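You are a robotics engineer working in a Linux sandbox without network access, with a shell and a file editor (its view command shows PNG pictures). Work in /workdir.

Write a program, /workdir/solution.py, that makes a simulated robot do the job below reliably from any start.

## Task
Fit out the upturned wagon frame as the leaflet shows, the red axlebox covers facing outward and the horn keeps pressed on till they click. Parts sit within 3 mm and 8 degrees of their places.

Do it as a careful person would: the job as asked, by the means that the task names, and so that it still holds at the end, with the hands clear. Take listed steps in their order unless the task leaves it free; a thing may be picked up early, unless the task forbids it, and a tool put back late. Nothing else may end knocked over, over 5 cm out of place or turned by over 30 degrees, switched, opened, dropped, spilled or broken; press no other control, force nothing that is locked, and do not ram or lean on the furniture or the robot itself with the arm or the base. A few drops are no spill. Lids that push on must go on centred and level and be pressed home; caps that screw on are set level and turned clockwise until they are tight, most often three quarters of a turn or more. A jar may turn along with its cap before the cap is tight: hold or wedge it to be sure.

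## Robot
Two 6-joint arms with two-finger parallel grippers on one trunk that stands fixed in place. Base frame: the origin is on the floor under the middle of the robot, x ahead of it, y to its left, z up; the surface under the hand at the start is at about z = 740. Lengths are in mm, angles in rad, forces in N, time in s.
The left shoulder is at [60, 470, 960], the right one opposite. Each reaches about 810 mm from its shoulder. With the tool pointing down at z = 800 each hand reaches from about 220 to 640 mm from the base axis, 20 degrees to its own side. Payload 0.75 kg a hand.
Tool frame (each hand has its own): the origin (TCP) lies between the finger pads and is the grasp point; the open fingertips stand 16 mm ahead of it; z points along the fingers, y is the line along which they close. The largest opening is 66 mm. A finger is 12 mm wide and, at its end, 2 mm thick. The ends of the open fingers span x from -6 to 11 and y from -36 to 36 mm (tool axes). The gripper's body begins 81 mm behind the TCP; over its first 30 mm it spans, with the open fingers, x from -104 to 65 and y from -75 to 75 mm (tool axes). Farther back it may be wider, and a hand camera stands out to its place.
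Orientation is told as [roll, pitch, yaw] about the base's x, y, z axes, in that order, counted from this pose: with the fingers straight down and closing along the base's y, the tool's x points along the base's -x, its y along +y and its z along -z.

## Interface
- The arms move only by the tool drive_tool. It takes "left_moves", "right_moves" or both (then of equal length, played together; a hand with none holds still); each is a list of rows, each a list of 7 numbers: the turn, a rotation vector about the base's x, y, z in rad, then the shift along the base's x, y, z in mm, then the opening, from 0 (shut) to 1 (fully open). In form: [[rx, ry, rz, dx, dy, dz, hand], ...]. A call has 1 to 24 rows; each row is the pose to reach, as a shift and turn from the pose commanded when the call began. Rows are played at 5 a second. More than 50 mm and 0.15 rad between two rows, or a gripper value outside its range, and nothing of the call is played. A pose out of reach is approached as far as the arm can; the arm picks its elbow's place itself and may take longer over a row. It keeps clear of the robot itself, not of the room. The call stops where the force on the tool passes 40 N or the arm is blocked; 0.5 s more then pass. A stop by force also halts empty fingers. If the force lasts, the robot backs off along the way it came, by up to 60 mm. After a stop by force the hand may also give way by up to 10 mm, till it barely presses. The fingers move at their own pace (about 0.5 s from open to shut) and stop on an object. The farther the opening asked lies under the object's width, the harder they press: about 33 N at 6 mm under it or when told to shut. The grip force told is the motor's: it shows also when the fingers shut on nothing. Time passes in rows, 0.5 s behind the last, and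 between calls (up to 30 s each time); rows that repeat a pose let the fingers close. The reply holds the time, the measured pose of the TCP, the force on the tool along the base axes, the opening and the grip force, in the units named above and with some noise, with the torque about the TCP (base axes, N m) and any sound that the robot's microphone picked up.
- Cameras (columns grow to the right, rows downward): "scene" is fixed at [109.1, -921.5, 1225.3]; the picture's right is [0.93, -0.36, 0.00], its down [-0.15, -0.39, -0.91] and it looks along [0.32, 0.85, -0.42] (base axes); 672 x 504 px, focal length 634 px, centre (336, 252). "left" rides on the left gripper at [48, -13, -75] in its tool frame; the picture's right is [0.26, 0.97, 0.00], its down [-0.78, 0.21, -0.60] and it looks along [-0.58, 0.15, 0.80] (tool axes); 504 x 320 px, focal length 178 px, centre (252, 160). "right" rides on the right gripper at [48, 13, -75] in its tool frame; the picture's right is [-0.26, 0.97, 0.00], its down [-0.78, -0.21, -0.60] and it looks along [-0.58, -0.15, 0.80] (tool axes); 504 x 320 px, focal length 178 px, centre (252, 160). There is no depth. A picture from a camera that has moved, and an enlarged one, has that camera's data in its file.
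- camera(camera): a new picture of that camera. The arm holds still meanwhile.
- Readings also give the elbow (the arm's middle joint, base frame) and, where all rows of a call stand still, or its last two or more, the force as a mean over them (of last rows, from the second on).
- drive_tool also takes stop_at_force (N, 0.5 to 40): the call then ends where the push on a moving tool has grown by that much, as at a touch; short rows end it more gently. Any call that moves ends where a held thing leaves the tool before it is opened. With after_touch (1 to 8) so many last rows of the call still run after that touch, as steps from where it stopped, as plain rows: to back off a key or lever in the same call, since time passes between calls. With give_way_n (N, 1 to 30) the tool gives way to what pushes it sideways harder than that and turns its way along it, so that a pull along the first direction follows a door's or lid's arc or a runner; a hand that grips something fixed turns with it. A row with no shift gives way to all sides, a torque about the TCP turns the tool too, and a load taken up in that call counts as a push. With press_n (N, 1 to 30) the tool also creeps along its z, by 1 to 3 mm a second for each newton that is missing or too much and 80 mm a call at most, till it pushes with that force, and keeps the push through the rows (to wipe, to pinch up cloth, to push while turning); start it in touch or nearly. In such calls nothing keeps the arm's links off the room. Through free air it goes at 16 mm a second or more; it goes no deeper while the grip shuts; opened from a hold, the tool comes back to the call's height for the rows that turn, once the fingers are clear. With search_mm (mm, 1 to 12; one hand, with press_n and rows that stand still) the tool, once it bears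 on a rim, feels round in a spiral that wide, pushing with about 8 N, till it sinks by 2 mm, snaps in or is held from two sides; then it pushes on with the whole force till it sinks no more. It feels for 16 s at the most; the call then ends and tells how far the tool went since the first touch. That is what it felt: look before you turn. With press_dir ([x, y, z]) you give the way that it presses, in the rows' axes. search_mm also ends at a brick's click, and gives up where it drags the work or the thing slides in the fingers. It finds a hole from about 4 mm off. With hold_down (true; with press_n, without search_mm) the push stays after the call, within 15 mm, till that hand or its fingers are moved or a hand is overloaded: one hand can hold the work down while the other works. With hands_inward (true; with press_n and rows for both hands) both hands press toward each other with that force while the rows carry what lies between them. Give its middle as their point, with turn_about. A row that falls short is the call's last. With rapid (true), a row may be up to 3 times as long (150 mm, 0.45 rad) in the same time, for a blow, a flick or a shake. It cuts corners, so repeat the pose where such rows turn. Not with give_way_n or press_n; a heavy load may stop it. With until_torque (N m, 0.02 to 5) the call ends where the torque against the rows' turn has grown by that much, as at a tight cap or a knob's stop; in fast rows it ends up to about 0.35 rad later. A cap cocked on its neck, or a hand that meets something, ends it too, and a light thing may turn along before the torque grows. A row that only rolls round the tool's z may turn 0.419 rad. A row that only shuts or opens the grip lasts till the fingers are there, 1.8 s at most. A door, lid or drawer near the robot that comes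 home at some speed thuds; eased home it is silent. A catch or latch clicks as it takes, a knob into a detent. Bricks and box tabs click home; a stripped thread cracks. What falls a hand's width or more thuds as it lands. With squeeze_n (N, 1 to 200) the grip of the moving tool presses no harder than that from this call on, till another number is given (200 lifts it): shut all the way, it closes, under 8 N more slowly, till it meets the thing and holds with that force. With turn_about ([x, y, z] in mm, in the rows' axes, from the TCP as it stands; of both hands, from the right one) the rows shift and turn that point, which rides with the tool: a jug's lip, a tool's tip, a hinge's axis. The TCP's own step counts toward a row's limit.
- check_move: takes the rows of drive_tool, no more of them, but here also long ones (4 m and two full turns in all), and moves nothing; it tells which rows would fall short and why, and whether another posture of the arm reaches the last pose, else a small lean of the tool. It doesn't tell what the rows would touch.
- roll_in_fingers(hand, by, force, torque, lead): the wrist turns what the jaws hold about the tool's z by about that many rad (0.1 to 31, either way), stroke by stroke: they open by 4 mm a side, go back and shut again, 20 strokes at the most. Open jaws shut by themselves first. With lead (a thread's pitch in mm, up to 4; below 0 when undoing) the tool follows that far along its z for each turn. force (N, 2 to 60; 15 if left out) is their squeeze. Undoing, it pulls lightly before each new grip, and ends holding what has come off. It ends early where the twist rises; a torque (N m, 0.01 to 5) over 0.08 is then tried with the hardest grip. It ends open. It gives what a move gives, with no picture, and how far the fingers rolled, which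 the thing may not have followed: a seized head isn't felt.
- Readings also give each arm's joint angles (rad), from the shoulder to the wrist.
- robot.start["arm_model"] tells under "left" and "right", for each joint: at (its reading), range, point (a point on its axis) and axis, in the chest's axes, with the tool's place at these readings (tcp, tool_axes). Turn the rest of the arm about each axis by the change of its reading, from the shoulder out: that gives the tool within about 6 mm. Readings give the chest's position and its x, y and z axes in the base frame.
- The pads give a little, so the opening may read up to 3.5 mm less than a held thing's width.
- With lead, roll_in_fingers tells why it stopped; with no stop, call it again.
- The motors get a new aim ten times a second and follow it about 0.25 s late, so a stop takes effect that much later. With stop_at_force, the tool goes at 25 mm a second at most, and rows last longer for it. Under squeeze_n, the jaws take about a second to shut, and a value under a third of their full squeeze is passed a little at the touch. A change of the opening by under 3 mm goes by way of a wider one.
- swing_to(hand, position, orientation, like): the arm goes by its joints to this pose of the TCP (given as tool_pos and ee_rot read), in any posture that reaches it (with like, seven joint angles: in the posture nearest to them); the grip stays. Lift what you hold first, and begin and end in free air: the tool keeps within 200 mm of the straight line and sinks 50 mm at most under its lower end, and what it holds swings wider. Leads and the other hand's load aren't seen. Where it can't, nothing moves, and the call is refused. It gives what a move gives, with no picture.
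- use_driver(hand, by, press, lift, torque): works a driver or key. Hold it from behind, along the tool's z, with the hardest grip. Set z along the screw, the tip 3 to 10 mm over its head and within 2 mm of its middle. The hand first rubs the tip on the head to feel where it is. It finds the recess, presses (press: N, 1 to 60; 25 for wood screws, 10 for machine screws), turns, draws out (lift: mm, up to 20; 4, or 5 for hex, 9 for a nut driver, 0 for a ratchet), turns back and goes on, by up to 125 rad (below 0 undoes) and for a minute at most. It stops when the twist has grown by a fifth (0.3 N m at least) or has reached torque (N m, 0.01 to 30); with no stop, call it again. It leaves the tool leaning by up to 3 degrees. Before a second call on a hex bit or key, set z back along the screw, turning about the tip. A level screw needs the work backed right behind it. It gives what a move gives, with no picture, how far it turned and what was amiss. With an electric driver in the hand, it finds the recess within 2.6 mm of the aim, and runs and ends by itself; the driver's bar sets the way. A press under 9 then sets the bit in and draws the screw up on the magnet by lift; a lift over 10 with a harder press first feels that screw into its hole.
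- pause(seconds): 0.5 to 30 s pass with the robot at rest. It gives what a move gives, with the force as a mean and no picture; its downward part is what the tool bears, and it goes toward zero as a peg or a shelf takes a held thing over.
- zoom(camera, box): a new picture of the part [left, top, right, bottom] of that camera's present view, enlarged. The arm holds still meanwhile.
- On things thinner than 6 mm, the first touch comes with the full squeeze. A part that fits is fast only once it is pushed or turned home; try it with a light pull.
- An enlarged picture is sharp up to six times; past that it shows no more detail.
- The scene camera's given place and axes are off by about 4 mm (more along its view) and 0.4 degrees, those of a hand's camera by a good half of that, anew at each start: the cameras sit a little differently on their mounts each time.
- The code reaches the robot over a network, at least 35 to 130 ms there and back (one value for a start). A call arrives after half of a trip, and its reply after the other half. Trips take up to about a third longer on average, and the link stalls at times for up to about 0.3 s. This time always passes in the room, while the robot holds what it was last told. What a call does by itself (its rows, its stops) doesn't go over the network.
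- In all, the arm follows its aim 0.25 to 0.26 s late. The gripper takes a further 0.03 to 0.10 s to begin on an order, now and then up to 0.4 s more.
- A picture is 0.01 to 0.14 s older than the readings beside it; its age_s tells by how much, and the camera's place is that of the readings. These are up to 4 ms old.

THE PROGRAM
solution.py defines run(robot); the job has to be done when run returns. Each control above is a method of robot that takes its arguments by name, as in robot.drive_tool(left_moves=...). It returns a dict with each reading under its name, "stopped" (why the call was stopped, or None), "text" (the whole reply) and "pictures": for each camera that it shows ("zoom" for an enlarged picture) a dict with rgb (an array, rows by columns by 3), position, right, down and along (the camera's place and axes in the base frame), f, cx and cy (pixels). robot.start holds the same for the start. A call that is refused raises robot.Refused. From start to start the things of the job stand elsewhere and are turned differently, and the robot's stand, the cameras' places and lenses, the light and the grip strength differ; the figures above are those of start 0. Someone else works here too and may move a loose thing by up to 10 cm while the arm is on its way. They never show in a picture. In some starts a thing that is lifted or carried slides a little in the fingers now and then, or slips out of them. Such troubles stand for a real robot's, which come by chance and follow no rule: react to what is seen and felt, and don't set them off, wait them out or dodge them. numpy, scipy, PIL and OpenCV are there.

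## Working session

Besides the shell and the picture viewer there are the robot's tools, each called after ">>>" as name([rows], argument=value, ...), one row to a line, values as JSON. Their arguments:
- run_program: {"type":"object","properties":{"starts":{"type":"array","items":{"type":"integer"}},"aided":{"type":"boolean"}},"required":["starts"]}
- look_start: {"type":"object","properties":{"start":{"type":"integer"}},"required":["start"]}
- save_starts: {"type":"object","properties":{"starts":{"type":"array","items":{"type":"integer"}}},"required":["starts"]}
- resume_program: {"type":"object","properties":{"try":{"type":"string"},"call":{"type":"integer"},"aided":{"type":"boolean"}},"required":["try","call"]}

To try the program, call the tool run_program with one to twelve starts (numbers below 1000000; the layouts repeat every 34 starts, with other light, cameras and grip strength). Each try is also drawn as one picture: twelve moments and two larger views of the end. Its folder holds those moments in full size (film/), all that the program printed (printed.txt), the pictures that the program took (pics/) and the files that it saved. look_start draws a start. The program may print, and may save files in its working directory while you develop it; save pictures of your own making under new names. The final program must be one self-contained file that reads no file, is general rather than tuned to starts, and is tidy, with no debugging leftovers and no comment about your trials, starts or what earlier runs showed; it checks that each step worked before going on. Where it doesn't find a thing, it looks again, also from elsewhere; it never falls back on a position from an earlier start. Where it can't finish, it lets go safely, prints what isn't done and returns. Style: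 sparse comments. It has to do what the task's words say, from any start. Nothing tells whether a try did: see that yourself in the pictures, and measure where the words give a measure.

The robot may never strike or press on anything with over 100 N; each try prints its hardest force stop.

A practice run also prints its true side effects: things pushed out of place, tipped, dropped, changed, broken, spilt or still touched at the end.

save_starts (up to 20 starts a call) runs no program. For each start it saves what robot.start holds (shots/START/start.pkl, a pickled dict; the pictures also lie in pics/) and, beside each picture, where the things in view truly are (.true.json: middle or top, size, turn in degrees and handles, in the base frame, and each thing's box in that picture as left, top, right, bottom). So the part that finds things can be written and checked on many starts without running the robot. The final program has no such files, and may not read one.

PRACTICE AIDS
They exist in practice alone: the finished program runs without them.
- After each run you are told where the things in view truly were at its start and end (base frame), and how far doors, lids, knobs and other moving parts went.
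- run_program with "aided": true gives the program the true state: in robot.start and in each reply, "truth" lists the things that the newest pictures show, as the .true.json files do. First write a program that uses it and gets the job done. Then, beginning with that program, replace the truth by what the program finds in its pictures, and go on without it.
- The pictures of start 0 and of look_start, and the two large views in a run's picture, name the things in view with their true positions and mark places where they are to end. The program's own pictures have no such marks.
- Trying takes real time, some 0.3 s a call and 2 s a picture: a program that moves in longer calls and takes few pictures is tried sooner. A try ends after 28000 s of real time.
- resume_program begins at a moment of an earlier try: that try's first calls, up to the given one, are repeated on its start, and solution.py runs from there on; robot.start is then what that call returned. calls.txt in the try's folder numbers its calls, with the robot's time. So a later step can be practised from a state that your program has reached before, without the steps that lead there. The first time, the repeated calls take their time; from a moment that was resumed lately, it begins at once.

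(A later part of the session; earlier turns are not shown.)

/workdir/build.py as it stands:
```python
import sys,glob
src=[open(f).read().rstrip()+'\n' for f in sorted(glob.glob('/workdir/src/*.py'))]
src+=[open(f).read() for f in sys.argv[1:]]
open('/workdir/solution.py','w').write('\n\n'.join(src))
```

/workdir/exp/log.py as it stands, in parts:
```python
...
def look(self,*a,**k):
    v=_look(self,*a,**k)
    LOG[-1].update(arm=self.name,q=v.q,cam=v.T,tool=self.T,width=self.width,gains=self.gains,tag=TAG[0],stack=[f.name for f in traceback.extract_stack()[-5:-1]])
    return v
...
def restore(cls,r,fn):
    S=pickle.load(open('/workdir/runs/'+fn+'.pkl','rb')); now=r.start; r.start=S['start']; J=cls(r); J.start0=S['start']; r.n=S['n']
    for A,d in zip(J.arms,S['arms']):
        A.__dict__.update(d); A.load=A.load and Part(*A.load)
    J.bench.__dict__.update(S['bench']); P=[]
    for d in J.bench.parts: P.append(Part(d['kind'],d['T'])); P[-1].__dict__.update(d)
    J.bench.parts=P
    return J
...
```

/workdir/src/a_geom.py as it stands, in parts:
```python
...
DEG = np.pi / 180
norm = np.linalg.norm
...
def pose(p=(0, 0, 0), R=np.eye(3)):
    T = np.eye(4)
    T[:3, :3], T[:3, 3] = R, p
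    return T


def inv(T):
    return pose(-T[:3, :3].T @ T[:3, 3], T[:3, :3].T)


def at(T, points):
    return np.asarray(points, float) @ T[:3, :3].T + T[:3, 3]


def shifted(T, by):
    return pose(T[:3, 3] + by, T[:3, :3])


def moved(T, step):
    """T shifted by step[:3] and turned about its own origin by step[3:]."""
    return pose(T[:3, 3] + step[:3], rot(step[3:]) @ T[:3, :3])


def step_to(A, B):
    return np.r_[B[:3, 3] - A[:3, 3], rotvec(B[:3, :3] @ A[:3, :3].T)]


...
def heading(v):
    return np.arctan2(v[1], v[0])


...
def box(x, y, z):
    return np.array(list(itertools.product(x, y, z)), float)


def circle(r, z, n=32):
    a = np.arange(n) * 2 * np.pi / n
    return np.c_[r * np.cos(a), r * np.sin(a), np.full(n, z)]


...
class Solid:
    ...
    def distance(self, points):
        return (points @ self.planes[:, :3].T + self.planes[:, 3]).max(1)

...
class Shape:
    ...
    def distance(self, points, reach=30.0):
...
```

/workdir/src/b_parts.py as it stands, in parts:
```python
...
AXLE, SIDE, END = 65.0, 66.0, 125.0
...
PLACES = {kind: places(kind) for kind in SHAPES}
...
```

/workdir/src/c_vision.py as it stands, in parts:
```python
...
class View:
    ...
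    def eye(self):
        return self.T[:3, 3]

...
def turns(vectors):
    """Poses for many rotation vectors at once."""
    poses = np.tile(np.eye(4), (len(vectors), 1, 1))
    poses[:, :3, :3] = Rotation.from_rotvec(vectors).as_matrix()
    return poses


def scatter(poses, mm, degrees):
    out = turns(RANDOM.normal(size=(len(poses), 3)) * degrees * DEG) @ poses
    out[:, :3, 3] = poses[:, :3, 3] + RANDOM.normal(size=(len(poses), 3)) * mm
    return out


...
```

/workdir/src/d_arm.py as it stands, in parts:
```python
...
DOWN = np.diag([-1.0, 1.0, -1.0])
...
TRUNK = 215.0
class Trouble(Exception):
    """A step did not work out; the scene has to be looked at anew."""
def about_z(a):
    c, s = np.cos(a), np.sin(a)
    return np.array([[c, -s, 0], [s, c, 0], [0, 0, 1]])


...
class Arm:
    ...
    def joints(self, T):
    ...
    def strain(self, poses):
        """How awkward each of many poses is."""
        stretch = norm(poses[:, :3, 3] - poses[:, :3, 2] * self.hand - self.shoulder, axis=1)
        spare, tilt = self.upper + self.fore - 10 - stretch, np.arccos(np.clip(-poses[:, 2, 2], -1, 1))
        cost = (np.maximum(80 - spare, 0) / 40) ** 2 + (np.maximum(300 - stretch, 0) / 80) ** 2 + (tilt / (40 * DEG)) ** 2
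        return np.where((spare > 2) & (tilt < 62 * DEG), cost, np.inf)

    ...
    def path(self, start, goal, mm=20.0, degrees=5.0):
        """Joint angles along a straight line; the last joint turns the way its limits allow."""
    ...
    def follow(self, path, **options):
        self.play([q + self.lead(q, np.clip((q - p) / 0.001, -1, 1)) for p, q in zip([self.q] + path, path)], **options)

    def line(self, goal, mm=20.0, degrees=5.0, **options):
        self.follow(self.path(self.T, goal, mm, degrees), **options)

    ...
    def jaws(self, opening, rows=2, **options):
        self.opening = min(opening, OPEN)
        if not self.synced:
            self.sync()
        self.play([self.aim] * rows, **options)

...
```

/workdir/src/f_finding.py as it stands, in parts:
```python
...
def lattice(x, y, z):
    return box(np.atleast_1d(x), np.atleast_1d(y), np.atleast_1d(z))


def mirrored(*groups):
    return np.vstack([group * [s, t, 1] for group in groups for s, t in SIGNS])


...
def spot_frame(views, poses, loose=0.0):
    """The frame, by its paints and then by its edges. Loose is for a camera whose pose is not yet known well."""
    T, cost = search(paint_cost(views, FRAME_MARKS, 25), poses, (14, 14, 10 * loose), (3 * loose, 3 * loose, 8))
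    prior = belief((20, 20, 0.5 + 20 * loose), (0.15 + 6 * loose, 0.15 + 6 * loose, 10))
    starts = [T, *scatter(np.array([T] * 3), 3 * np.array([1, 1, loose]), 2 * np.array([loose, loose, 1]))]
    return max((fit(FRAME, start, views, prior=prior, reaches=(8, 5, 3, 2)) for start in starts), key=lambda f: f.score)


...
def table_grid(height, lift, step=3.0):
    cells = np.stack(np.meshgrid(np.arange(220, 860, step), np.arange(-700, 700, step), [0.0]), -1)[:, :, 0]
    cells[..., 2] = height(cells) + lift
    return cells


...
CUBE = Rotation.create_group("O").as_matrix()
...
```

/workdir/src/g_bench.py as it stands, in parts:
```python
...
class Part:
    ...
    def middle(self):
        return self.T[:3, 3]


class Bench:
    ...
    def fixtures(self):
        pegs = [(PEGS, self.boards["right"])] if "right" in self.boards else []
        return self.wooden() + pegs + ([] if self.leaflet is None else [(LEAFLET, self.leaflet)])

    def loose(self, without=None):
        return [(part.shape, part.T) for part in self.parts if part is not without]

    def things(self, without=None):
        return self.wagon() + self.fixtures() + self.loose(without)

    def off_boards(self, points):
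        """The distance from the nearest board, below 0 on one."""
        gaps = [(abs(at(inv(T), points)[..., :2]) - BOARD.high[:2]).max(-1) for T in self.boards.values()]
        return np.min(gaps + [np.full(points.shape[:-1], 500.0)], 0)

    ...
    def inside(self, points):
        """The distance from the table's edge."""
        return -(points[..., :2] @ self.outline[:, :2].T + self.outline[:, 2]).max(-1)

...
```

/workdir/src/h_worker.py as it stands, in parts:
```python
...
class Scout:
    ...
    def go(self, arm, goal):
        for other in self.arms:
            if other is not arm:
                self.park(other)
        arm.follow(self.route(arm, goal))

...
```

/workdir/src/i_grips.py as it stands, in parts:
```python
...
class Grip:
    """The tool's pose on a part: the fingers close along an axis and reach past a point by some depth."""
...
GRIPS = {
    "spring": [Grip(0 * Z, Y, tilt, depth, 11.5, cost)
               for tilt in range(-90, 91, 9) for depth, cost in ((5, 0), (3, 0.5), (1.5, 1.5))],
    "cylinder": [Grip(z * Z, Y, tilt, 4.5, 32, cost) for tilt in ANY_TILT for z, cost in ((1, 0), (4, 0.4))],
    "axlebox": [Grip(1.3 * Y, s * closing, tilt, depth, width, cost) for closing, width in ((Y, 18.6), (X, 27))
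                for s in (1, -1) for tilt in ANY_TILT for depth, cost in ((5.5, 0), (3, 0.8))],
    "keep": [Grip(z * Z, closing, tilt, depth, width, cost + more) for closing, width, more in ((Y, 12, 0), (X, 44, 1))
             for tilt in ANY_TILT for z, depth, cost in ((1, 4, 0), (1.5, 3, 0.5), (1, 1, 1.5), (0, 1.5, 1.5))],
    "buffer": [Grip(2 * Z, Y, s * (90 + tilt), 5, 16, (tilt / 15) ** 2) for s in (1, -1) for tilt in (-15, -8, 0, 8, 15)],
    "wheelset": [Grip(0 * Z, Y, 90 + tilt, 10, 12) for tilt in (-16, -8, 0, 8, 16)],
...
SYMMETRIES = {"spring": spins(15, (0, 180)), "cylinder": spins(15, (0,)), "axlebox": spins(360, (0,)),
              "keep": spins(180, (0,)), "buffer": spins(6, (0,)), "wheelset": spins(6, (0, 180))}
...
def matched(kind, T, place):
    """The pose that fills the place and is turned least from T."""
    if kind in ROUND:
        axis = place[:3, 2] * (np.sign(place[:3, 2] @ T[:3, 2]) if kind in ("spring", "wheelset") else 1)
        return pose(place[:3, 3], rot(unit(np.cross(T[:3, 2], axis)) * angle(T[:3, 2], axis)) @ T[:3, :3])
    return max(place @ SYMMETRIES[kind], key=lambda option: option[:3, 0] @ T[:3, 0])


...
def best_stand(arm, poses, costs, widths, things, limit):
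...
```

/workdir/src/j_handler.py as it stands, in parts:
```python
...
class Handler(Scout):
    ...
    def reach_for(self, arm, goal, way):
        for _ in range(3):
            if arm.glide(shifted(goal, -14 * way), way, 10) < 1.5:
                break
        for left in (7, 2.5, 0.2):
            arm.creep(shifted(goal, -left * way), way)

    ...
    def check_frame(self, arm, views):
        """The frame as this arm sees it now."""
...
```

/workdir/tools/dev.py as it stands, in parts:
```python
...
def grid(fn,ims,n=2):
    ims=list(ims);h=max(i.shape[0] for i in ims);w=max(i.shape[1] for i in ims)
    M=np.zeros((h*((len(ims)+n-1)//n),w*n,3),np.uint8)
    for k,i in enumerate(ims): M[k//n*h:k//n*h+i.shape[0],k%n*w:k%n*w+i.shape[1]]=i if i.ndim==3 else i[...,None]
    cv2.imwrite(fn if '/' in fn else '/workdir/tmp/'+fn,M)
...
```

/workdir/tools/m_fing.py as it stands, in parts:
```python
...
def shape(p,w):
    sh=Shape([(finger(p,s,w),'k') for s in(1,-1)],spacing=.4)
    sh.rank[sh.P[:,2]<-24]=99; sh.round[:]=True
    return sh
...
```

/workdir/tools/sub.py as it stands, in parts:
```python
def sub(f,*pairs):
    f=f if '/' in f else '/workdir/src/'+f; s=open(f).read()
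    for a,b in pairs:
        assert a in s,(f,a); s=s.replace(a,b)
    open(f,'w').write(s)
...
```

View /workdir/start0/pics/000_scene.png

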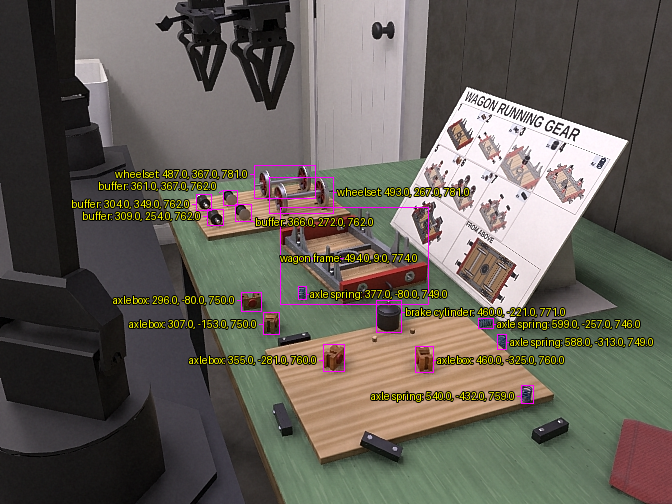

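```bash
cd /workdir; cat tools/sub.py; cat tools/dev.py | head -80; cat tools/pm.py; cat runs/025_start9/printed.txt; cat runs/026_start9/printed.txt; tail -30 runs/026_start9/trace.txt
```

```text
def sub(f,*pairs):
    f=f if '/' in f else '/workdir/src/'+f; s=open(f).read()
    for a,b in pairs:
        assert a in s,(f,a); s=s.replace(a,b)
    open(f,'w').write(s)
def between(f,a,b,new):
    f=f if '/' in f else '/workdir/src/'+f; s=open(f).read(); i=s.index(a); j=s.index(b,i+1) if b else len(s)
    open(f,'w').write(s[:i]+new+s[j:])
import sys,glob,json,pickle,os,time
import numpy as np,cv2
np.set_printoptions(precision=2,suppress=True,linewidth=170)
sys.path.insert(0,'/workdir/tools')
for _f in sorted(glob.glob('/workdir/src/*.py')): exec(compile(open(_f).read(),_f,'exec'))
def loadpic(fn):
    d=json.load(open(fn[:-4]+'.json')); d['rgb']=cv2.imread(fn)[:,:,::-1].copy(); return d
def draw(view,items,blockers=(),sc=2,txt='',gain=1.0):
    im=cv2.resize(np.clip(255*(view.rgb/255)**(1/gain),0,255).astype(np.uint8)[:,:,::-1],None,fx=sc,fy=sc,interpolation=cv2.INTER_CUBIC)
    for k,(shape,T) in enumerate(items):
        P,n=visible_edges(shape,T,view,blockers,4/sc)
        for u in view.project(at(T,P)):
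            x,y=np.round((u+.5)*sc-.5).astype(int); im[y,x]=[(0,255,255),(255,255,0),(255,0,255)][k%3]
    cv2.putText(im,txt,(4,14),0,.5,(255,255,255),1,cv2.LINE_AA)
    return im
def grid(fn,ims,n=2):
    ims=list(ims);h=max(i.shape[0] for i in ims);w=max(i.shape[1] for i in ims)
    M=np.zeros((h*((len(ims)+n-1)//n),w*n,3),np.uint8)
    for k,i in enumerate(ims): M[k//n*h:k//n*h+i.shape[0],k%n*w:k%n*w+i.shape[1]]=i if i.ndim==3 else i[...,None]
    cv2.imwrite(fn if '/' in fn else '/workdir/tmp/'+fn,M)
def runpics(run):
    """log entries that took a picture, with the picture"""
    L=pickle.load(open(f'/workdir/runs/{run}/log.pkl','rb'))
    E=[l for l in L if l['name'] in('camera','zoom')]
    F=[f for f in sorted(glob.glob(f'/workdir/runs/{run}/pics/*.png'),key=lambda f:int(os.path.basename(f).split('_')[0])) if not os.path.basename(f).startswith('000_')]
    assert len(E)==len(F),(len(E),len(F))
    for l,f in zip(E,F):
        l['file']=f; p=list(l['pics'].values())[0]; p['rgb']=cv2.imread(f)[:,:,::-1].copy(); l['pic']=p
    return L,E
def bundle(make,par,free,obs,iters=4,reach=3,verbose=True):
    """make(par)->(solids,loops); obs: dicts views,T,blockers,prior. Fits shape parameters and poses."""
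    par=dict(par)
    for it in range(iters):
        sol,loops=make(par); sh=Shape(sol,loops,par.get('_sp',.5))
        V=np.vstack([np.asarray(s[0],float) for s in sol]+[l[0] for l in loops])
        own=np.concatenate([np.full(len(s[0]),k) for k,s in enumerate(sol)]+[np.full(len(l[0]),-1) for l in loops])
        D=[]
        for k in free:
            s2,l2=make({**par,k:par[k]+1e-3}); D.append((np.vstack([np.asarray(s[0],float) for s in s2]+[l[0] for l in l2])-V)/1e-3)
        D=np.array(D)
        dP=np.zeros((len(sh.P),len(free),3))
        for o in np.unique(sh.owner):
            I=np.flatnonzero(sh.owner==o);K=np.flatnonzero(own==o)
            d=V[K][None]-sh.P[I][:,None]; t=(d*sh.along[I][:,None]).sum(2); on=norm(d-t[...,None]*sh.along[I][:,None],axis=2)<1e-5
            a=np.where(on&(t<0),t,-1e9).argmax(1);b=np.where(on&(t>0),t,1e9).argmin(1);r=np.arange(len(I))
            w=(t[r,b]/(t[r,b]-t[r,a]))[:,None,None]
            dP[I]=w*D[:,K[a]].transpose(1,0,2)+(1-w)*D[:,K[b]].transpose(1,0,2)
        from scipy.spatial import cKDTree
        tree=cKDTree(sh.P)
        H=np.eye(len(free))*.5;g=np.zeros(len(free));sc=[]
        for o in obs:
            o.setdefault('anchor',o['T']); pr=o.get('prior',belief(30,20))
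            F=fit(sh,o['T'],o['views'],o.get('blockers',()),pr,(reach,2),anchor=o['anchor']);T=o['T']=F.T;sc.append(F.score);o['score']=F.score
            A=np.zeros((6+len(free),)*2);B=np.zeros(6+len(free));A[:6,:6]=pr;B[:6]=pr@step_to(T,o['anchor'])
            for v in o['views']:
                P,n=visible_edges(sh,T,v,o.get('blockers',()),2)
                if len(P)<4: continue
                W=at(T,P);u=v.project(W);off,wt=find_edges(v,u,n,reach)
                w=wt*np.exp(-.5*(off/(reach/2.5))**2);w/=w.sum(1,keepdims=True)+.15
                c=(W-v.eye)@v.T[:3,:3];d=np.c_[n,-(n*c[:,:2]).sum(1)/c[:,2]]*(v.f/c[:,2:])@v.T[:3,:3].T
                J=np.c_[d,np.cross(W-T[:3,3],d),np.einsum('nk,nfk->nf',d@T[:3,:3],dP[tree.query(P)[1]])]
                A+=J.T*w.sum(1)@J;B+=J.T@(w*off).sum(1)
            S=np.linalg.solve(A[:6,:6],np.c_[A[:6,6:],B[:6]])
            H+=A[6:,6:]-A[6:,:6]@S[:,:-1];g+=B[6:]-A[6:,:6]@S[:,-1]
        d=np.linalg.solve(H,g)
        for k,x in zip(free,d): par[k]+=x
    if verbose: print('score %.3f'%np.mean(sc),' '.join('%s=%.2f'%(k,par[k]) for k in free))
    return par,Shape(*make(par),par.get('_sp',.5))
def survey(n,run='017'):
    L,E=runpics(f'{run}_start{n}'); S=pickle.load(open(f'/workdir/runs/{run}_start{n}/S.pkl','rb'))
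    for s,e in zip(S,E): s['pic']=e['pic']; s['file']=e['file']; s['truth']=e['rep'].get('truth')
    return L,S
class Fake:
    def __init__(s,L,run):
        s.start=dict(L[0]['rep']); s.start['pictures']={c:loadpic(f'/workdir/runs/{run}/pics/000_{c}.png') for c in('left','right')}
def mkview(A,s):
    T=A.forward(s['q']+A.offsets); v=View(s['pic'],T@A.mount,fingers_at(T,s['width']),getattr(A,'gains',1.)); v.q=s['q']; return v
def things(L):
    out={}
    for l in L:
# pm.py RUN cols i j k ... : pictures by call number (a-b ranges), 'z' prefix = zooms only
exec(open('/workdir/tools/dev.py').read())
run=sys.argv[1]; L,E=runpics(run); ims=[]
for a in sys.argv[3:]:
    z=a[0]=='z'; a=a.lstrip('z'); lo,hi=(map(int,a.split('-')) if '-' in a else (int(a),)*2)
    for e in E:
        if lo<=e['n']<=hi and (not z or e['name']=='zoom'):
            im=(255*(e['pic']['rgb'][:,:,::-1]/255)**.8).astype(np.uint8).copy(); cv2.putText(im,str(e['n']),(4,14),0,.5,(255,255,255),1,cv2.LINE_AA); ims.append(im)
grid('a.png',ims,int(sys.argv[2]))
spring [0. 0. 0. 0.] tilts 1 0
[ 0.7 -0.3  8.3] 3.8 [ 0.2 -0.7  4.6] 3.0 [-0.1 -0.7  2.4] 3.9 [ 0.1 -0.5 -0.8] 6.5 
  TRUE [454.0, -66.0, 774.0] -85.0 [([65.5, -66.0, 31.0], 2, [762.0, 780.0])]
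  TRUE [454.0, -66.0, 774.0] -85.0 [([65.5, -66.0, 31.0], 0, [762.0, 780.0])]
seen 0.8589317602040817 [-65.43  66.35  31.4 ]
axlebox [6.5 1.  inf 0.4] tilts 0 0
[-0.5  0.3 27.7] 1.9 [ 0.7  0.6 26.6] 3.5 [ 0.5  0.3 21.6] 3.7 [-0.2 -0.3 18.9] 3.0 [-0.6 -0.1 15.3] 4.0 [-0.5 -0.2 11.4] 3.9 [-0.4 -0.4  8.3] 3.0 [-0.5 -0.2  5.8] 2.9 [-0.6 -0.3  3.2] 4.0 [-0.  -0.2  0.8] 5.8 
  TRUE [454.0, -66.0, 774.0] -85.0 [([65.4, -67.0, 50.0], 0, [780.0, 800.0])]
  TRUE [454.0, -66.0, 774.0] -85.0 [([65.4, -67.0, 50.0], 0, [780.0, 800.0])]
seen 0.8770778053690474 [-65.1   65.77  50.86]
keep [1.4 1.3 1.5 0. ] tilts 0 0
[ 0.6 -0.3  6. ] 4.1 [ 0.4 -0.8  4. ] 2.7 [ 0.2 -0.4  1.8] 3.4 [-0.1 -0.3 -0.1] 4.9 [('heard', 'snap')][-0.1 -0.3 -0.2] 10.9 [ 0.  -0.2 -0.3] 15.7 [ 0.1 -0.2 -0.3] 19.3 [ 0.2 -0.2 -0.4] 22.9 [ 0.2 -0.2 -0.7] 24.7 
  TRUE [454.0, -66.0, 774.0] -85.0 [([65.5, -66.0, 67.0], 0, [801.0, 813.0])]
  TRUE [454.0, -66.0, 774.0] -85.0 [([65.5, -66.0, 67.0], 0, [801.0, 813.0])]
seen 0.8058755810970734 [-65.22  66.12  67.07]
314
buffer [0. 0. 0. 0.] tilts 1 0
331
[20.76 -0.04 -1.67]
[16.8 -0.3 -1.8] 10.0 [14.8 -0.7 -2.2] 12.0 [14.5 -0.8 -2. ] 16.0 [14.3 -0.9 -3. ] 17.0 [13.2 -2.  -4.4] 18.0 [13.  -2.3 -4.7] 22.0 [10.7 -3.6 -4.6] 25.0 [ 8.2 -4.5 -4.3] 24.0   TRUE [456.0, -69.0, 774.0] -85.0 [([-146.3, -42.4, 16.0], 101, [739.0, 774.0])]
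  TRUE [456.0, -70.0, 774.0] -85.0 [([-145.3, -43.5, 16.0], 101, [737.0, 774.0])]
cpu 4
0.3261211990413913 tilts 1 18
[17.   0.1 -0.7]
[13.3 -0.7  0.8] 11.0 [12.8 -0.9 -0.8] 16.0 [12.6 -1.  -0.9] 17.0 [12.4 -1.2 -1.9] 19.0 [12.3 -1.8 -2.6] 20.0 [ 5.2 -0.6 -1.3] 14.0 [ 3.3 -0.8 -1.4] 17.0 [ 1.3 -0.7 -1.1] 19.0 [-0.4 -0.6 -0.6] 19.0   TRUE [454.0, -66.0, 774.0] -85.0 [([-134.6, 44.9, 19.0], 93, [743.0, 775.0])]
  TRUE [454.0, -66.0, 774.0] -85.0 [([-133.6, 44.8, 19.0], 93, [743.0, 775.0])]
0.0027562577435849334 tilts 1 0
[16.5 -0.2 -0. ]
[12.8 -0.1  0.5] 11.0 [ 9.9 -0.4 -0.1] 11.0 [7.3 0.2 0.5] 11.0 [3.9 0.  0.3] 11.0 [ 0.3 -0.   0.1] 12.0 [ 0.2 -0.4 -0.1] 16.0 [ 0.  -0.9 -0.2] 19.0 [-0.2 -1.2 -0.3] 23.0 [-0.5 -1.3 -0.6] 26.0   TRUE [454.0, -67.0, 774.0] -85.0 [([-134.6, 44.9, 19.0], 94, [743.0, 775.0]), ([-134.3, -43.5, 19.0], 91, [747.0, 772.0])]
  TRUE [454.0, -67.0, 774.0] -85.0 [([-134.6, 44.9, 19.0], 94, [743.0, 775.0]), ([-135.3, -43.4, 19.0], 93, [746.0, 773.0])]
cpu 2
192 221s before pick 0.85 [0.1 0.2 -0.3] -0.35
197 227s glided [0.3 -0.2 0.1] 362.57
200 229s at pick [-0.1 0.3 0.0] [0.2 -0.0 0.2]
201 231s width 15.20 16 25.20
203 232s in hand 0.89 [-0.1 0.1 -0.8] [-0.1 0.8 -0.1]
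206 235s frame 0.93 [0.2 -0.7 3.3] [-1.8 -0.1 0.2]
206 235s in hand 0.88 [-0.0 -0.0 0.0] [-0.1 -0.2 0.1]
211 240s glided [-0.6 0.7 -0.3] 512.72
213 240s frame 0.82 [-0.2 1.4 -0.3] [0.2 0.1 -0.0]
213 240s in hand 0.84 [0.0 0.0 0.1] [-0.0 -0.6 0.2]
213 240s lined up [1.5 -17.8 1.6] [1.4 0.1 -0.2]
218 246s glided [0.1 -0.4 -0.6] 515.67
220 246s frame 0.72 [0.0 -0.1 -0.1] [0.0 -0.0 0.1]
220 246s in hand 0.89 [0.3 -0.0 -0.4] [-0.0 0.1 -0.1]
220 246s lined up [1.7 -16.9 0.7] [-0.2 0.1 0.2]
235 259s before pick 0.85 [-0.2 -0.5 -0.0] -0.70
240 264s glided [0.5 0.1 0.5] 407.97
243 267s at pick [-0.3 0.3 0.9] [0.2 0.1 -0.0]
244 268s width 15.20 16 25.00
246 270s in hand 0.88 [0.3 0.1 -0.3] [-0.1 0.4 -0.3]
249 272s frame 0.60 [-0.2 -0.9 -0.2] [-0.2 0.0 -0.1]
249 272s in hand 0.86 [-0.0 0.0 0.0] [-0.1 0.1 0.0]
254 277s glided [0.6 -0.3 -0.2] 503.06
256 277s frame 0.77 [-0.0 0.3 -0.6] [0.1 0.0 -0.0]
256 277s in hand 0.85 [0.2 -0.1 -0.4] [-0.0 -0.2 0.2]
256 277s lined up [1.4 -16.4 0.0] [0.1 0.0 0.1]
```

```bash
cd /workdir; cat > src/i_room.py <<'EOF'
# ---------------------------------------------------------------- choosing places on the table

def rim(x, y, step=16):
    return mirrored(lattice(np.arange(x, 0, -step), y, 0), lattice(x, np.arange(y, 0, -step), 0))


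FOOTPRINT = np.vstack([rim(END, 78), mirrored(lattice(142, 0, 0))])
BUFFER_ROOM = mirrored(lattice((140, 158, 176, 194), (30, 58), 0))


def spread(poses, points):
    """The points under each of many poses."""
    return points @ poses[:, :3, :3].transpose(0, 2, 1) + poses[:, None, :3, 3]


def slide(start, goal):
    step = step_to(start, goal)
    return np.array([moved(start, step * t) for t in np.linspace(0, 1, 2 + int(norm(step[:3]) / 8 + norm(step[3:]) / 0.05))])


def beside(frames, points):
    """How far the points lie from the room that the wagon takes up in any of these poses."""
    local = abs(spread(np.linalg.inv(frames), points)[..., :2])
    return np.minimum(*(norm(np.maximum(local - half, 0), axis=2) for half in ((END, 78), (165, 58)))).min(0)


def in_the_way(bench, goal):
    way = slide(bench.frame, goal)
    return [part for part in bench.parts for points in [at(part.T, part.shape.bounds)]
            if beside(way[1:], points).min() < min(12, beside(way[:1], points).min() + 0.1)
            or beside(way[-1:], points).min() < 32]


def effort(frames, arm, kind):
    """How awkward it is for the arm to serve all places of a kind, for each of many poses of the frame."""
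    total = 0
    for place in PLACES[kind]:
        tools = np.vstack([place @ SYMMETRIES[kind] @ grip.T for grip in GRIPS[kind] if grip.cost < 0.5])
        tools = tools[tools[:, 2, 2] < -0.55]
        tools = tools[np.unique(np.round(6 * tools[:, :2, 2]), axis=0, return_index=True)[1]]
        total += np.min([np.minimum(arm.strain(frames @ tool), 15) for tool in tools], 0)
    return total


def berths(bench, jobs):
    """Poses to which the frame can be slid and in which the jobs (arm, kind, weight) are easier, the best first."""
    def free(frames, points):
        W = spread(frames, points)
        sheet = at(inv(bench.leaflet), W)
        return np.min([bench.off_boards(W) - 4, np.maximum(-sheet[..., 0], abs(sheet[..., 1]) - 212) - 25,
                       bench.inside(W) + 25], 0).min(1)

    def cost(frames):
        W = spread(frames, np.vstack([FOOTPRINT, BUFFER_ROOM]))
        tight = np.maximum(70 + at(inv(bench.leaflet), W)[..., 0], 0) / 25 + np.maximum(10 - bench.inside(W), 0) / 20
        return tight.max(1) ** 2 + sum(weight * effort(frames, arm, kind) for arm, kind, weight in jobs)

    now, buffers = bench.frame, [kind for kind, _ in bench.fitted].count("buffer")
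    body = np.vstack([FOOTPRINT, BUFFER_ROOM[abs(BUFFER_ROOM[:, 0]) < (160 if buffers else 0)]])
    needed = body if buffers == 4 else np.vstack([FOOTPRINT, BUFFER_ROOM])
    steps = box(np.arange(-224, 150, 14), np.arange(-252, 260, 14), np.arange(-88, 90, 8) * DEG)
    frames = turns(steps * Z) @ now
    frames[:, :3, 3] = now[:3, 3] + steps * [1, 1, 0]
    fits = (free(frames, needed) > 5) & (frames[:, 0, 3] > 350)
    frames, steps = frames[fits], steps[fits]
    costs = cost(frames) + 1.5 + norm(steps[:, :2], axis=1) / 200 + abs(steps[:, 2])
    for part in bench.parts:
        local = at(np.linalg.inv(frames).transpose(1, 2, 0), 0) if False else spread(np.linalg.inv(frames), part.middle[None])
        costs += beside(np.eye(4)[None], local[:, 0]) < 45
    present = cost(now[None])[0] + 20 * (free(now[None], needed)[0] < -2 and buffers < 4)
    margin = min(free(now[None], body)[0] - 1, 0)
    return (frames[i] for i in np.argsort(costs) if costs[i] < present and free(slide(now, frames[i]), body).min() > margin)


def set_down_poses(bench, part, arm, place, frames):
    """Poses on the table from which the arm could take the part on to its place, and a cost for each."""
    cells = table_grid(bench.height, 0, 20).reshape(-1, 3)
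    size = norm(part.shape.hull, axis=1).max()
    room = np.min([shape.distance(at(inv(T), cells + 14 * Z), 200.0) for shape, T in bench.fixtures()[2:] + bench.loose(part)]
                  + [beside(frames, cells) - 15, bench.inside(cells) - 10, abs(bench.off_boards(cells)) + 32], 0) - size
    tools = np.tile(pose(R=DOWN), (len(cells), 1, 1))
    tools[:, :3, 3] = cells + 20 * Z
    costs = np.minimum(arm.strain(tools), 8) + norm(cells - part.middle, axis=1) / 300 + (np.maximum(60 - room, 0) / 25) ** 2
    costs[(room < 36) | (cells[:, 0] < TRUNK + 70)] = np.inf
    stances = np.array([pose(-(part.shape.hull @ R[2]).min() * Z, about_z(a * DEG) @ R) for R in CUBE for a in range(0, 90, 15)])
    stances = stances[stances[:, 2, 3] < max(18, stances[:, 2, 3].min() + 1)]
    misfits = [9 * abs(T[2, 2] - matched(part.kind, T, place)[2, 2]) + 0.5 * norm(step_to(T, matched(part.kind, T, place))[3:])
               for T in stances]
    poses, penalties = [], []
    while len(poses) < 12 and np.isfinite(costs.min()):
        spot = cells[costs.argmin()]
        poses.append(pose(spot) @ stances)
        penalties.append(costs.min() + np.array(misfits))
        costs[norm(cells - spot, axis=1) < 70] = np.inf
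    if not poses:
        raise Trouble("no room on the table")
    return np.vstack(poses), np.concatenate(penalties)
EOF
python - <<'EOF'
import sys; sys.path.insert(0,'tools')
from sub import *
sub('i_room.py',("""        local = at(np.linalg.inv(frames).transpose(1, 2, 0), 0) if False else spread(np.linalg.inv(frames), part.middle[None])
        costs += beside(np.eye(4)[None], local[:, 0]) < 45""","""        costs += beside(np.eye(4)[None], spread(np.linalg.inv(frames), part.middle[None])[:, 0]) < 45"""))
sub('i_grips.py',("for tilt in (-15, -8, 0, 8, 15)]","\n               for tilt in (-45, -30, -15, -8, 0, 8, 15, 30, 45)]"),("for s in (1, -1) \n","for s in (1, -1)\n"))
EOF
sed -n 80,140p tools/dev.py
cat > tools/off.py <<'EOF'
exec(open('/workdir/tools/dev.py').read())
def trace(*a): print(*a)
class R0: pass
def load(fn,cls=None):
    S=pickle.load(open('/workdir/runs/'+fn+'.pkl','rb')); r=R0(); r.start=S['start']; J=(cls or Handler)(r)
    for A,d in zip(J.arms,S['arms']):
        A.__dict__.update(d); A.load=A.load and Part(*A.load)
    J.bench.__dict__.update(S['bench']); P=[]
    for d in J.bench.parts: P.append(Part(d['kind'],d['T'])); P[-1].__dict__.update(d)
    J.bench.parts=P
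    return J
def plan_view(B,frames=(),marks=(),txt=''):
    s=2.4; im=np.full((int(700/s),int(1300/s),3),40,np.uint8); px=lambda p:(int((650-p[1])/s),int((880-p[0])/s))
    xs=np.arange(880,180,-s)[:im.shape[0]];ys=np.arange(650,-650,-s)[:im.shape[1]]
    G=np.stack([*np.meshgrid(xs,ys,indexing='ij')],-1); im[B.inside(G)>0]=(60,90,60)
    poly=lambda P,c:cv2.polylines(im,[cv2.convexHull(np.array([px(p) for p in P]))],True,c)
    for y in(470,-470): cv2.circle(im,px((60,y)),int(540/s),(120,120,120),1)
    for sh,T in B.fixtures(): poly(at(T,sh.hull),(150,200,220))
    for k,F in enumerate([B.frame,*frames]): poly(at(F,rim(125,78)),[(0,0,255),(0,255,255),(255,255,0),(255,0,255)][k%4])
    for p in B.parts: poly(at(p.T,p.shape.hull),{'spring':(255,150,0),'axlebox':(0,165,255)}.get(p.kind,(255,255,255)))
    for m in marks: cv2.circle(im,px(m),7,(0,0,255),1)
    cv2.putText(im,txt,(4,16),0,.5,(255,255,255),1); return im
EOF
cat > tools/b1.py <<'EOF'
exec(open('/workdir/tools/off.py').read())
ims=[]
for fn in ('023_start9/S','019_start0/S','019_start15/S'):
    J=load(fn); B=J.bench; L,R=J.arms; F0=B.frame; Fs=[]; M=[]
    for jobs in ([(L,'buffer',1),(R,'keep',.3),(L,'wheelset',.1)],[(R,'keep',2),(L,'wheelset',1)]):
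        t=time.time(); g=next(berths(B,jobs),None); dt=time.time()-t
        G=B.frame if g is None else g
        print(fn,'%.1fs'%dt,B.frame[:2,3],heading(B.frame[:,0])/DEG,'->',G[:2,3],heading(G[:,0])/DEG,[effort(np.array([B.frame,G]),a,k) for a,k,w in jobs])
        if g is not None: M+=[p.middle for p in in_the_way(B,g)]; Fs.append(g); B.frame=g
        B.fitted={('buffer',i) for i in range(4)}
    B.frame=F0; ims.append(plan_view(B,Fs,M,fn))
grid('a.png',ims,2)
EOF
OMP_NUM_THREADS=1 python tools/b1.py
```

```text
    for l in L:
        tr=l['rep'].get('truth') or []
        for t in (tr['things'] if isinstance(tr,dict) else tr): out[(t['name'],tuple(t['centre']))]=t
    return list(out.values())
PAL=dict(green=(0,140,0),wood=(140,190,220),grey=(140,140,140),white=(255,255,255),black=(60,0,60),red=(0,0,255),bronze=(0,140,255),blue=(255,100,0))
def labels(v):
    im=np.zeros(v.rgb.shape,np.uint8)
    for k,c in PAL.items(): im[v.mask(k)]=c
    im[~v.free]=25
    return im
def calibrated(n):
    C=pickle.load(open('/workdir/tmp/cal3.pkl','rb'))[n]; L,S=survey(n); R=Fake(L,f'017_start{n}'); AA={}
    for arm in('left','right'):
        A=AA[arm]=Arm(R,arm); A.offsets,A.mount,A.gains=C[arm]
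    for s in S: s['v']=mkview(AA[s['arm']],s)
    return L,S,AA,C['frame']
def runviews(run):
    L,E=runpics(run)
    for e in E: e['v']=View(e['pic'],e['cam'],fingers_at(e['tool'],e['width']),e['gains'])
    return L,E
023_start9/S 1.6s [447.61 -64.61] 95.28173966667869 -> [475.61 -22.61] 55.281739666678696 [array([30.21,  6.75]), array([3.71, 3.31]), array([3.23, 5.83])]
023_start9/S 0.6s [475.61 -22.61] 55.281739666678696 -> [405.61 -50.61] 87.28173966667869 [array([3.31, 1.62]), array([5.83, 1.84])]
019_start0/S 1.2s [491.33  11.7 ] -83.56941197646765 -> [407.33  11.7 ] -131.56941197646765 [array([30.13,  1.75]), array([21.57,  2.67]), array([1.95, 0.56])]
019_start0/S 0.6s [407.33  11.7 ] -131.56941197646765 -> [407.33  11.7 ] -131.56941197646765 [array([2.67, 2.67]), array([0.56, 0.56])]
019_start15/S 0.7s [472.45 121.76] -2.5312224764839097 -> [444.45  65.76] 45.468777523516096 [array([6.06, 1.09]), array([48.13,  7.15]), array([0.32, 0.32])]
019_start15/S 0.6s [444.45  65.76] 45.468777523516096 -> [360.45  23.76] 77.4687775235161 [array([7.15, 2.11]), array([0.32, 0.25])]
```

View /workdir/tmp/a.png

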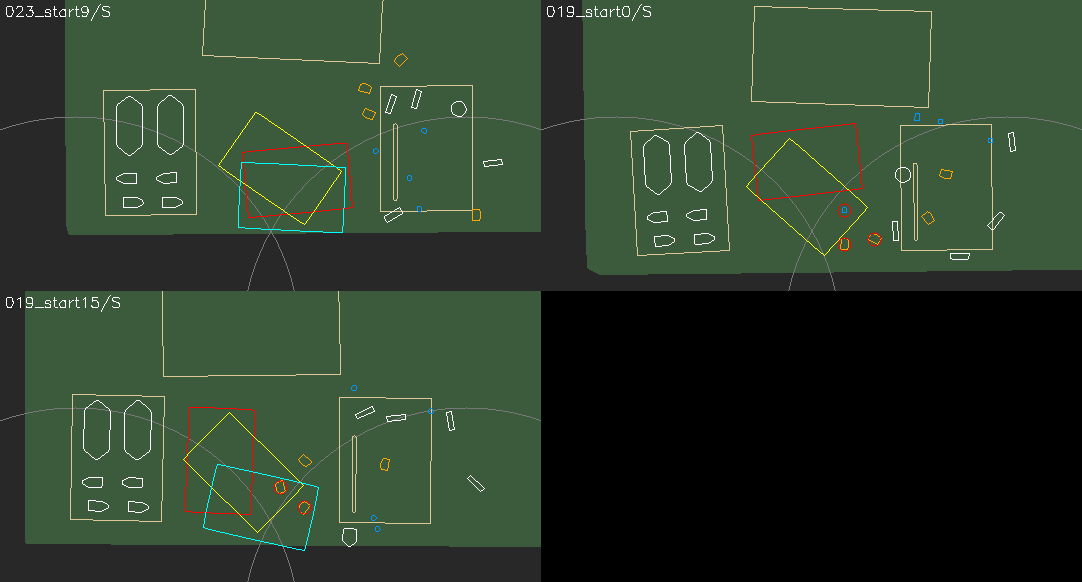

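```bash
cd /workdir; python - <<'EOF'
import pickle
L=pickle.load(open('runs/007_start13/log.pkl','rb'))
for l in L[-14:]:
    r=l['rep']; t=r.get('truth') or []
    t=t['things'] if isinstance(t,dict) else t
    print(l['n'],l['name'],r.get('left_tool_pos'),r.get('left_ee_rot'),r.get('left_ft_force'),r.get('left_ft_torque'),r.get('left_gripper_width'),[(x['centre'],x['yaw'],x['tilt']) for x in t if x['name']=='wagon frame'])
EOF
grep -n "35\*DEG" -B8 -A3 exp/e*.py | cut -c1-220 | tail -16
```

```text
44 drive_tool [497.3, 117.2, 817.7] [0.002, -0.002, 0.019] [-4.8, 4.0, -3.1] [-0.12, -0.28, -0.02] 65.9 [([521.0, -1.0, 774.0], -89.0, 0)]
45 drive_tool [497.8, 116.1, 818.1] [-0.005, -0.004, 0.019] [9.4, -8.4, 0.0] [0.25, 0.11, -0.03] 65.9 [([521.0, -1.0, 774.0], -89.0, 0)]
46 camera None None None None None [([521.0, -1.0, 774.0], -89.0, 0)]
47 drive_tool [494.4, 118.7, 770.5] [0.007, 0.011, 0.019] [-4.0, 3.1, 3.1] [0.03, 0.16, 0.06] 65.9 [([521.0, -1.0, 774.0], -89.0, 0)]
48 drive_tool [495.2, 118.2, 769.7] [0.003, 0.007, 0.04] [3.3, -4.2, 5.5] [0.06, 0.18, 0.25] 12.2 [([521.0, 0.0, 774.0], -89.0, 0)]
49 camera None None None None None [([521.0, 0.0, 774.0], -89.0, 0)]
50 drive_tool [365.1, 89.4, 770.7] [0.011, 0.0, 0.614] [12.4, -14.5, -14.8] [-0.05, 0.14, -0.16] 11.9 [([448.0, 0.0, 774.0], -59.0, 0)]
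51 camera None None None None None [([448.0, 0.0, 774.0], -59.0, 0)]
52 drive_tool [363.3, 91.4, 784.6] [0.032, 0.002, 0.611] [6.3, -8.3, -18.6] [0.11, 0.13, -0.14] 11.9 [([447.0, 2.0, 781.0], -59.0, 3)]
53 camera None None None None None [([447.0, 2.0, 781.0], -59.0, 3)]
54 drive_tool [362.4, 92.6, 770.4] [0.026, 0.002, 0.611] [-0.9, 0.7, 3.7] [-0.04, 0.24, -0.1] 11.9 [([445.0, 3.0, 774.0], -59.0, 0)]
55 drive_tool [363.3, 91.9, 770.6] [0.021, 0.0, 0.629] [-5.3, 5.6, -0.2] [-0.3, -0.11, 0.05] 40.0 [([445.0, 3.0, 774.0], -59.0, 0)]
56 drive_tool [367.0, 88.2, 877.0] [0.0, 0.0, 0.624] [1.0, -1.5, -6.7] [-0.21, -0.03, 0.02] 40.0 [([445.0, 3.0, 774.0], -59.0, 0)]
57 camera None None None None None [([445.0, 3.0, 774.0], -59.0, 0)]
exp/e5.py-6-    F=pose((*t['centre'][:2],740),rot(t['yaw']*DEG*Z))
exp/e5.py-7-    G=F@pose((-119,-22,36),rot(90*DEG*Z)@DOWN)
exp/e5.py-8-    def st(tag,g):
exp/e5.py-9-        n=r.n; e0=step_to(L.T,g); ok=L.settle(g); e=step_to(L.T,g); print(tag,e0[:3],ok,r.n-n,e[:3],e[3:]/DEG)
exp/e5.py-10-    for d in [(0,0,100),(0,0,70),(2,0,70),(2,-2,70),(1,-1,71),(0,0,60),(0,0,40)]:
exp/e5.py-11-        g=shifted(G,d);L.line(g);st(d,g)
exp/e5.py-12-    L.look()
exp/e5.py-13-    L.line(G,8);L.jaws(0,3);print(L.width,L.force);L.look()
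exp/e5.py:14:    g=moved(G,np.array([-130,-30,3,0,0,35*DEG]));L.line(g,8,2);print(step_to(L.T,g),L.force,L.width);L.look()
exp/e5.py-15-    g2=shifted(g,(0,0,20));L.line(g2,5);print(step_to(L.T,g2),L.force,L.width);r.camera(camera='scene')
exp/e5.py-16-    L.line(g,5);L.jaws(40);L.line(shifted(g,(0,0,100)));L.look()
```

```bash
cd /workdir; cat > exp/e16.py <<'EOF'
def main(r):
    J=restore(Handler,r,'023_start9/S'); B=J.bench; A=J.arms[1]
    def T_(): 
        t=r.truth; t=t['things'] if isinstance(t,dict) else t
        return [(x['centre'],x['yaw'],x['tilt']) for x in t if x['name']=='wagon frame']
    for name,grips,moves in (
        ('ring',[Grip(10*Z,s*Y,t,2.5,41) for s in(1,-1) for t in range(-20,21,5)],[(0,0,-25),(30,0,0),(0,-30,0),(-30,20,25)]),
        ('head',[Grip(np.array([-119.,y,26]),s*X,t,10,12) for s in(1,-1) for y in(18,-18) for t in range(-20,21,5)],[(0,0,-25),(30,0,0),(-30,0,25)])):
        P=np.array([B.frame@g.T for g in grips]); st=best_stand(A,P,A.strain(P),np.array([g.width for g in grips]),B.things(),20); print(name,st.cost)
        g=inv(B.frame)@st.T; J.go(A,shifted(st.T,45*Z)); A.jaws(st.opening); v=A.look()
        B.frame=spot_frame([v],scatter(np.array([B.frame]*400),(20,20,0),(0,0,12))).T; F=J.check_frame(A,[v]); A.line(shifted(F@g,45*Z))
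        J.reach_for(A,F@g,-Z); A.jaws(0,3); print(A.width,T_())
        for dx,dy,da in moves:
            G=moved(F,np.array([dx,dy,0,0,0,da*DEG])); Q=[A.joints(shifted(f@g,1*Z))-A.offsets for f in slide(F,G)[1:]]
            A.follow(Q); A.look(); F=G; print((dx,dy,da),step_to(A.T,F@g)[:3].round(1),(step_to(A.T,F@g)[3:]/DEG).round(1),A.width,A.force,A.reply['right_ft_torque'],T_())
        B.frame=F; A.jaws(A.width+14); A.line(shifted(A.T,60*Z))
EOF
python build.py exp/log.py exp/e16.py
```

```text
(no output)
```

>>> resume_program(try="023_start9", call=190, aided=true)

```text
start 9: the program ran to its end; ended at 273 s after 46 calls; force stops 0; side effects: none; picture: runs/027_start9/film.png
truly, at the start (base frame, mm): wagon frame middle [454.0, -66.0, 774.0], turned -85.0 degrees; axle spring middle [523.0, -253.0, 749.0], turned -1.0 degrees; axlebox middle [370.0, -495.0, 750.0], turned 1.0 degrees; buffer middle [403.0, 329.0, 762.0], turned 0.0 degrees; axle spring middle [572.0, -371.0, 759.0], turned 169.0 degrees; axlebox middle [613.0, -238.0, 750.0], turned -114.0 degrees; buffer middle [404.0, 234.0, 762.0], turned 0.0 degrees; axle spring middle [459.0, -334.0, 759.0], turned 148.0 degrees; axlebox middle [743.0, -314.0, 750.0], turned 136.0 degrees; buffer middle [461.0, 344.0, 762.0], turned -180.0 degrees; axle spring middle [385.0, -359.0, 759.0], turned -126.0 degrees; axlebox middle [674.0, -227.0, 750.0], turned 74.0 degrees; buffer middle [462.0, 249.0, 762.0], turned -180.0 degrees; wheelset middle [588.0, 338.0, 781.0], turned -90.0 degrees; wheelset middle [588.0, 238.0, 781.0], turned -90.0 degrees; brake cylinder middle [624.0, -453.0, 771.0], turned 103.0 degrees
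truly, at the end (base frame, mm): wagon frame middle [463.0, -62.0, 774.0], turned -94.0 degrees; axle spring middle [523.0, -253.0, 749.0], turned -1.0 degrees; axlebox middle [370.0, -495.0, 750.0], turned 1.0 degrees; buffer middle [403.0, 329.0, 762.0], turned 0.0 degrees; axle spring middle [572.0, -371.0, 759.0], turned 169.0 degrees; axlebox middle [613.0, -238.0, 750.0], turned -114.0 degrees; buffer middle [404.0, 234.0, 762.0], turned 0.0 degrees; axle spring middle [459.0, -334.0, 759.0], turned 148.0 degrees; axlebox middle [743.0, -314.0, 750.0], turned 136.0 degrees; axle spring middle [385.0, -359.0, 759.0], turned -126.0 degrees; axlebox middle [674.0, -227.0, 750.0], turned 74.0 degrees; buffer middle [462.0, 249.0, 762.0], turned -180.0 degrees; wheelset middle [588.0, 338.0, 781.0], turned -90.0 degrees; wheelset middle [588.0, 238.0, 781.0], turned -90.0 degrees; brake cylinder middle [624.0, -453.0, 771.0], turned 103.0 degrees; horn keep middle [636.0, -291.0, 756.0], turned 161.0 degrees
ring 2.4174826090312647
40.8 [([454.0, -66.0, 774.0], -85.0, 0)]
(0, 0, -25) [0.5 3.1 0.6] [ 0.6  0.2 -3.9] 40.2 [13.7 11.2 -4. ] [-0.31, 0.34, 0.67] [([454.0, -66.0, 774.0], -85.0, 0)]
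(30, 0, 0) [14.3 -7.7  0.8] [ 0.7 -1.1 -0.9] 40.2 [-21.1 -17.4   7.3] [-0.15, -0.47, -0.07] [([470.0, -56.0, 774.0], -89.0, 0)]
(0, -30, 0) [ 18.5 -21.5   0.2] [-0.7 -0.1 -3.1] 39.8 [13.1 20.8 -9.3] [-0.31, 0.0, 0.19] [([466.0, -70.0, 774.0], -89.0, 0)]
(-30, 20, 25) [-11.6   9.4   0.3] [-0.1  0.4  2.2] 37.2 [17.3 11.1 -1.2] [-0.18, 0.14, -0.11] [([465.0, -73.0, 774.0], -89.0, 0)]
head 1.0674246904222292e-05
12.0 [([465.0, -73.0, 774.0], -89.0, 0)]
(0, 0, -25) [-8.4  7.9 -1.8] [ 0.2  0.4 -2.6] 14.8 [12.6  4.3 -4.3] [-0.17, 0.14, 0.48] [([445.0, -68.0, 774.0], -99.0, 0)]
(30, 0, 0) [11.1  1.3 -0.6] [ 1.2 -1.5 -3. ] 15.0 [-21.9 -15.5  11.9] [0.25, -0.16, 0.4] [([453.0, -62.0, 774.0], -98.0, 0)]
(-30, 0, 25) [ 10.8 -12.6  -0.7] [-0.3 -0.6  1.7] 12.4 [-11.4  -2.8   5.6] [0.09, 0.0, -0.46] [([463.0, -62.0, 774.0], -94.0, 0)]
cpu 2
```

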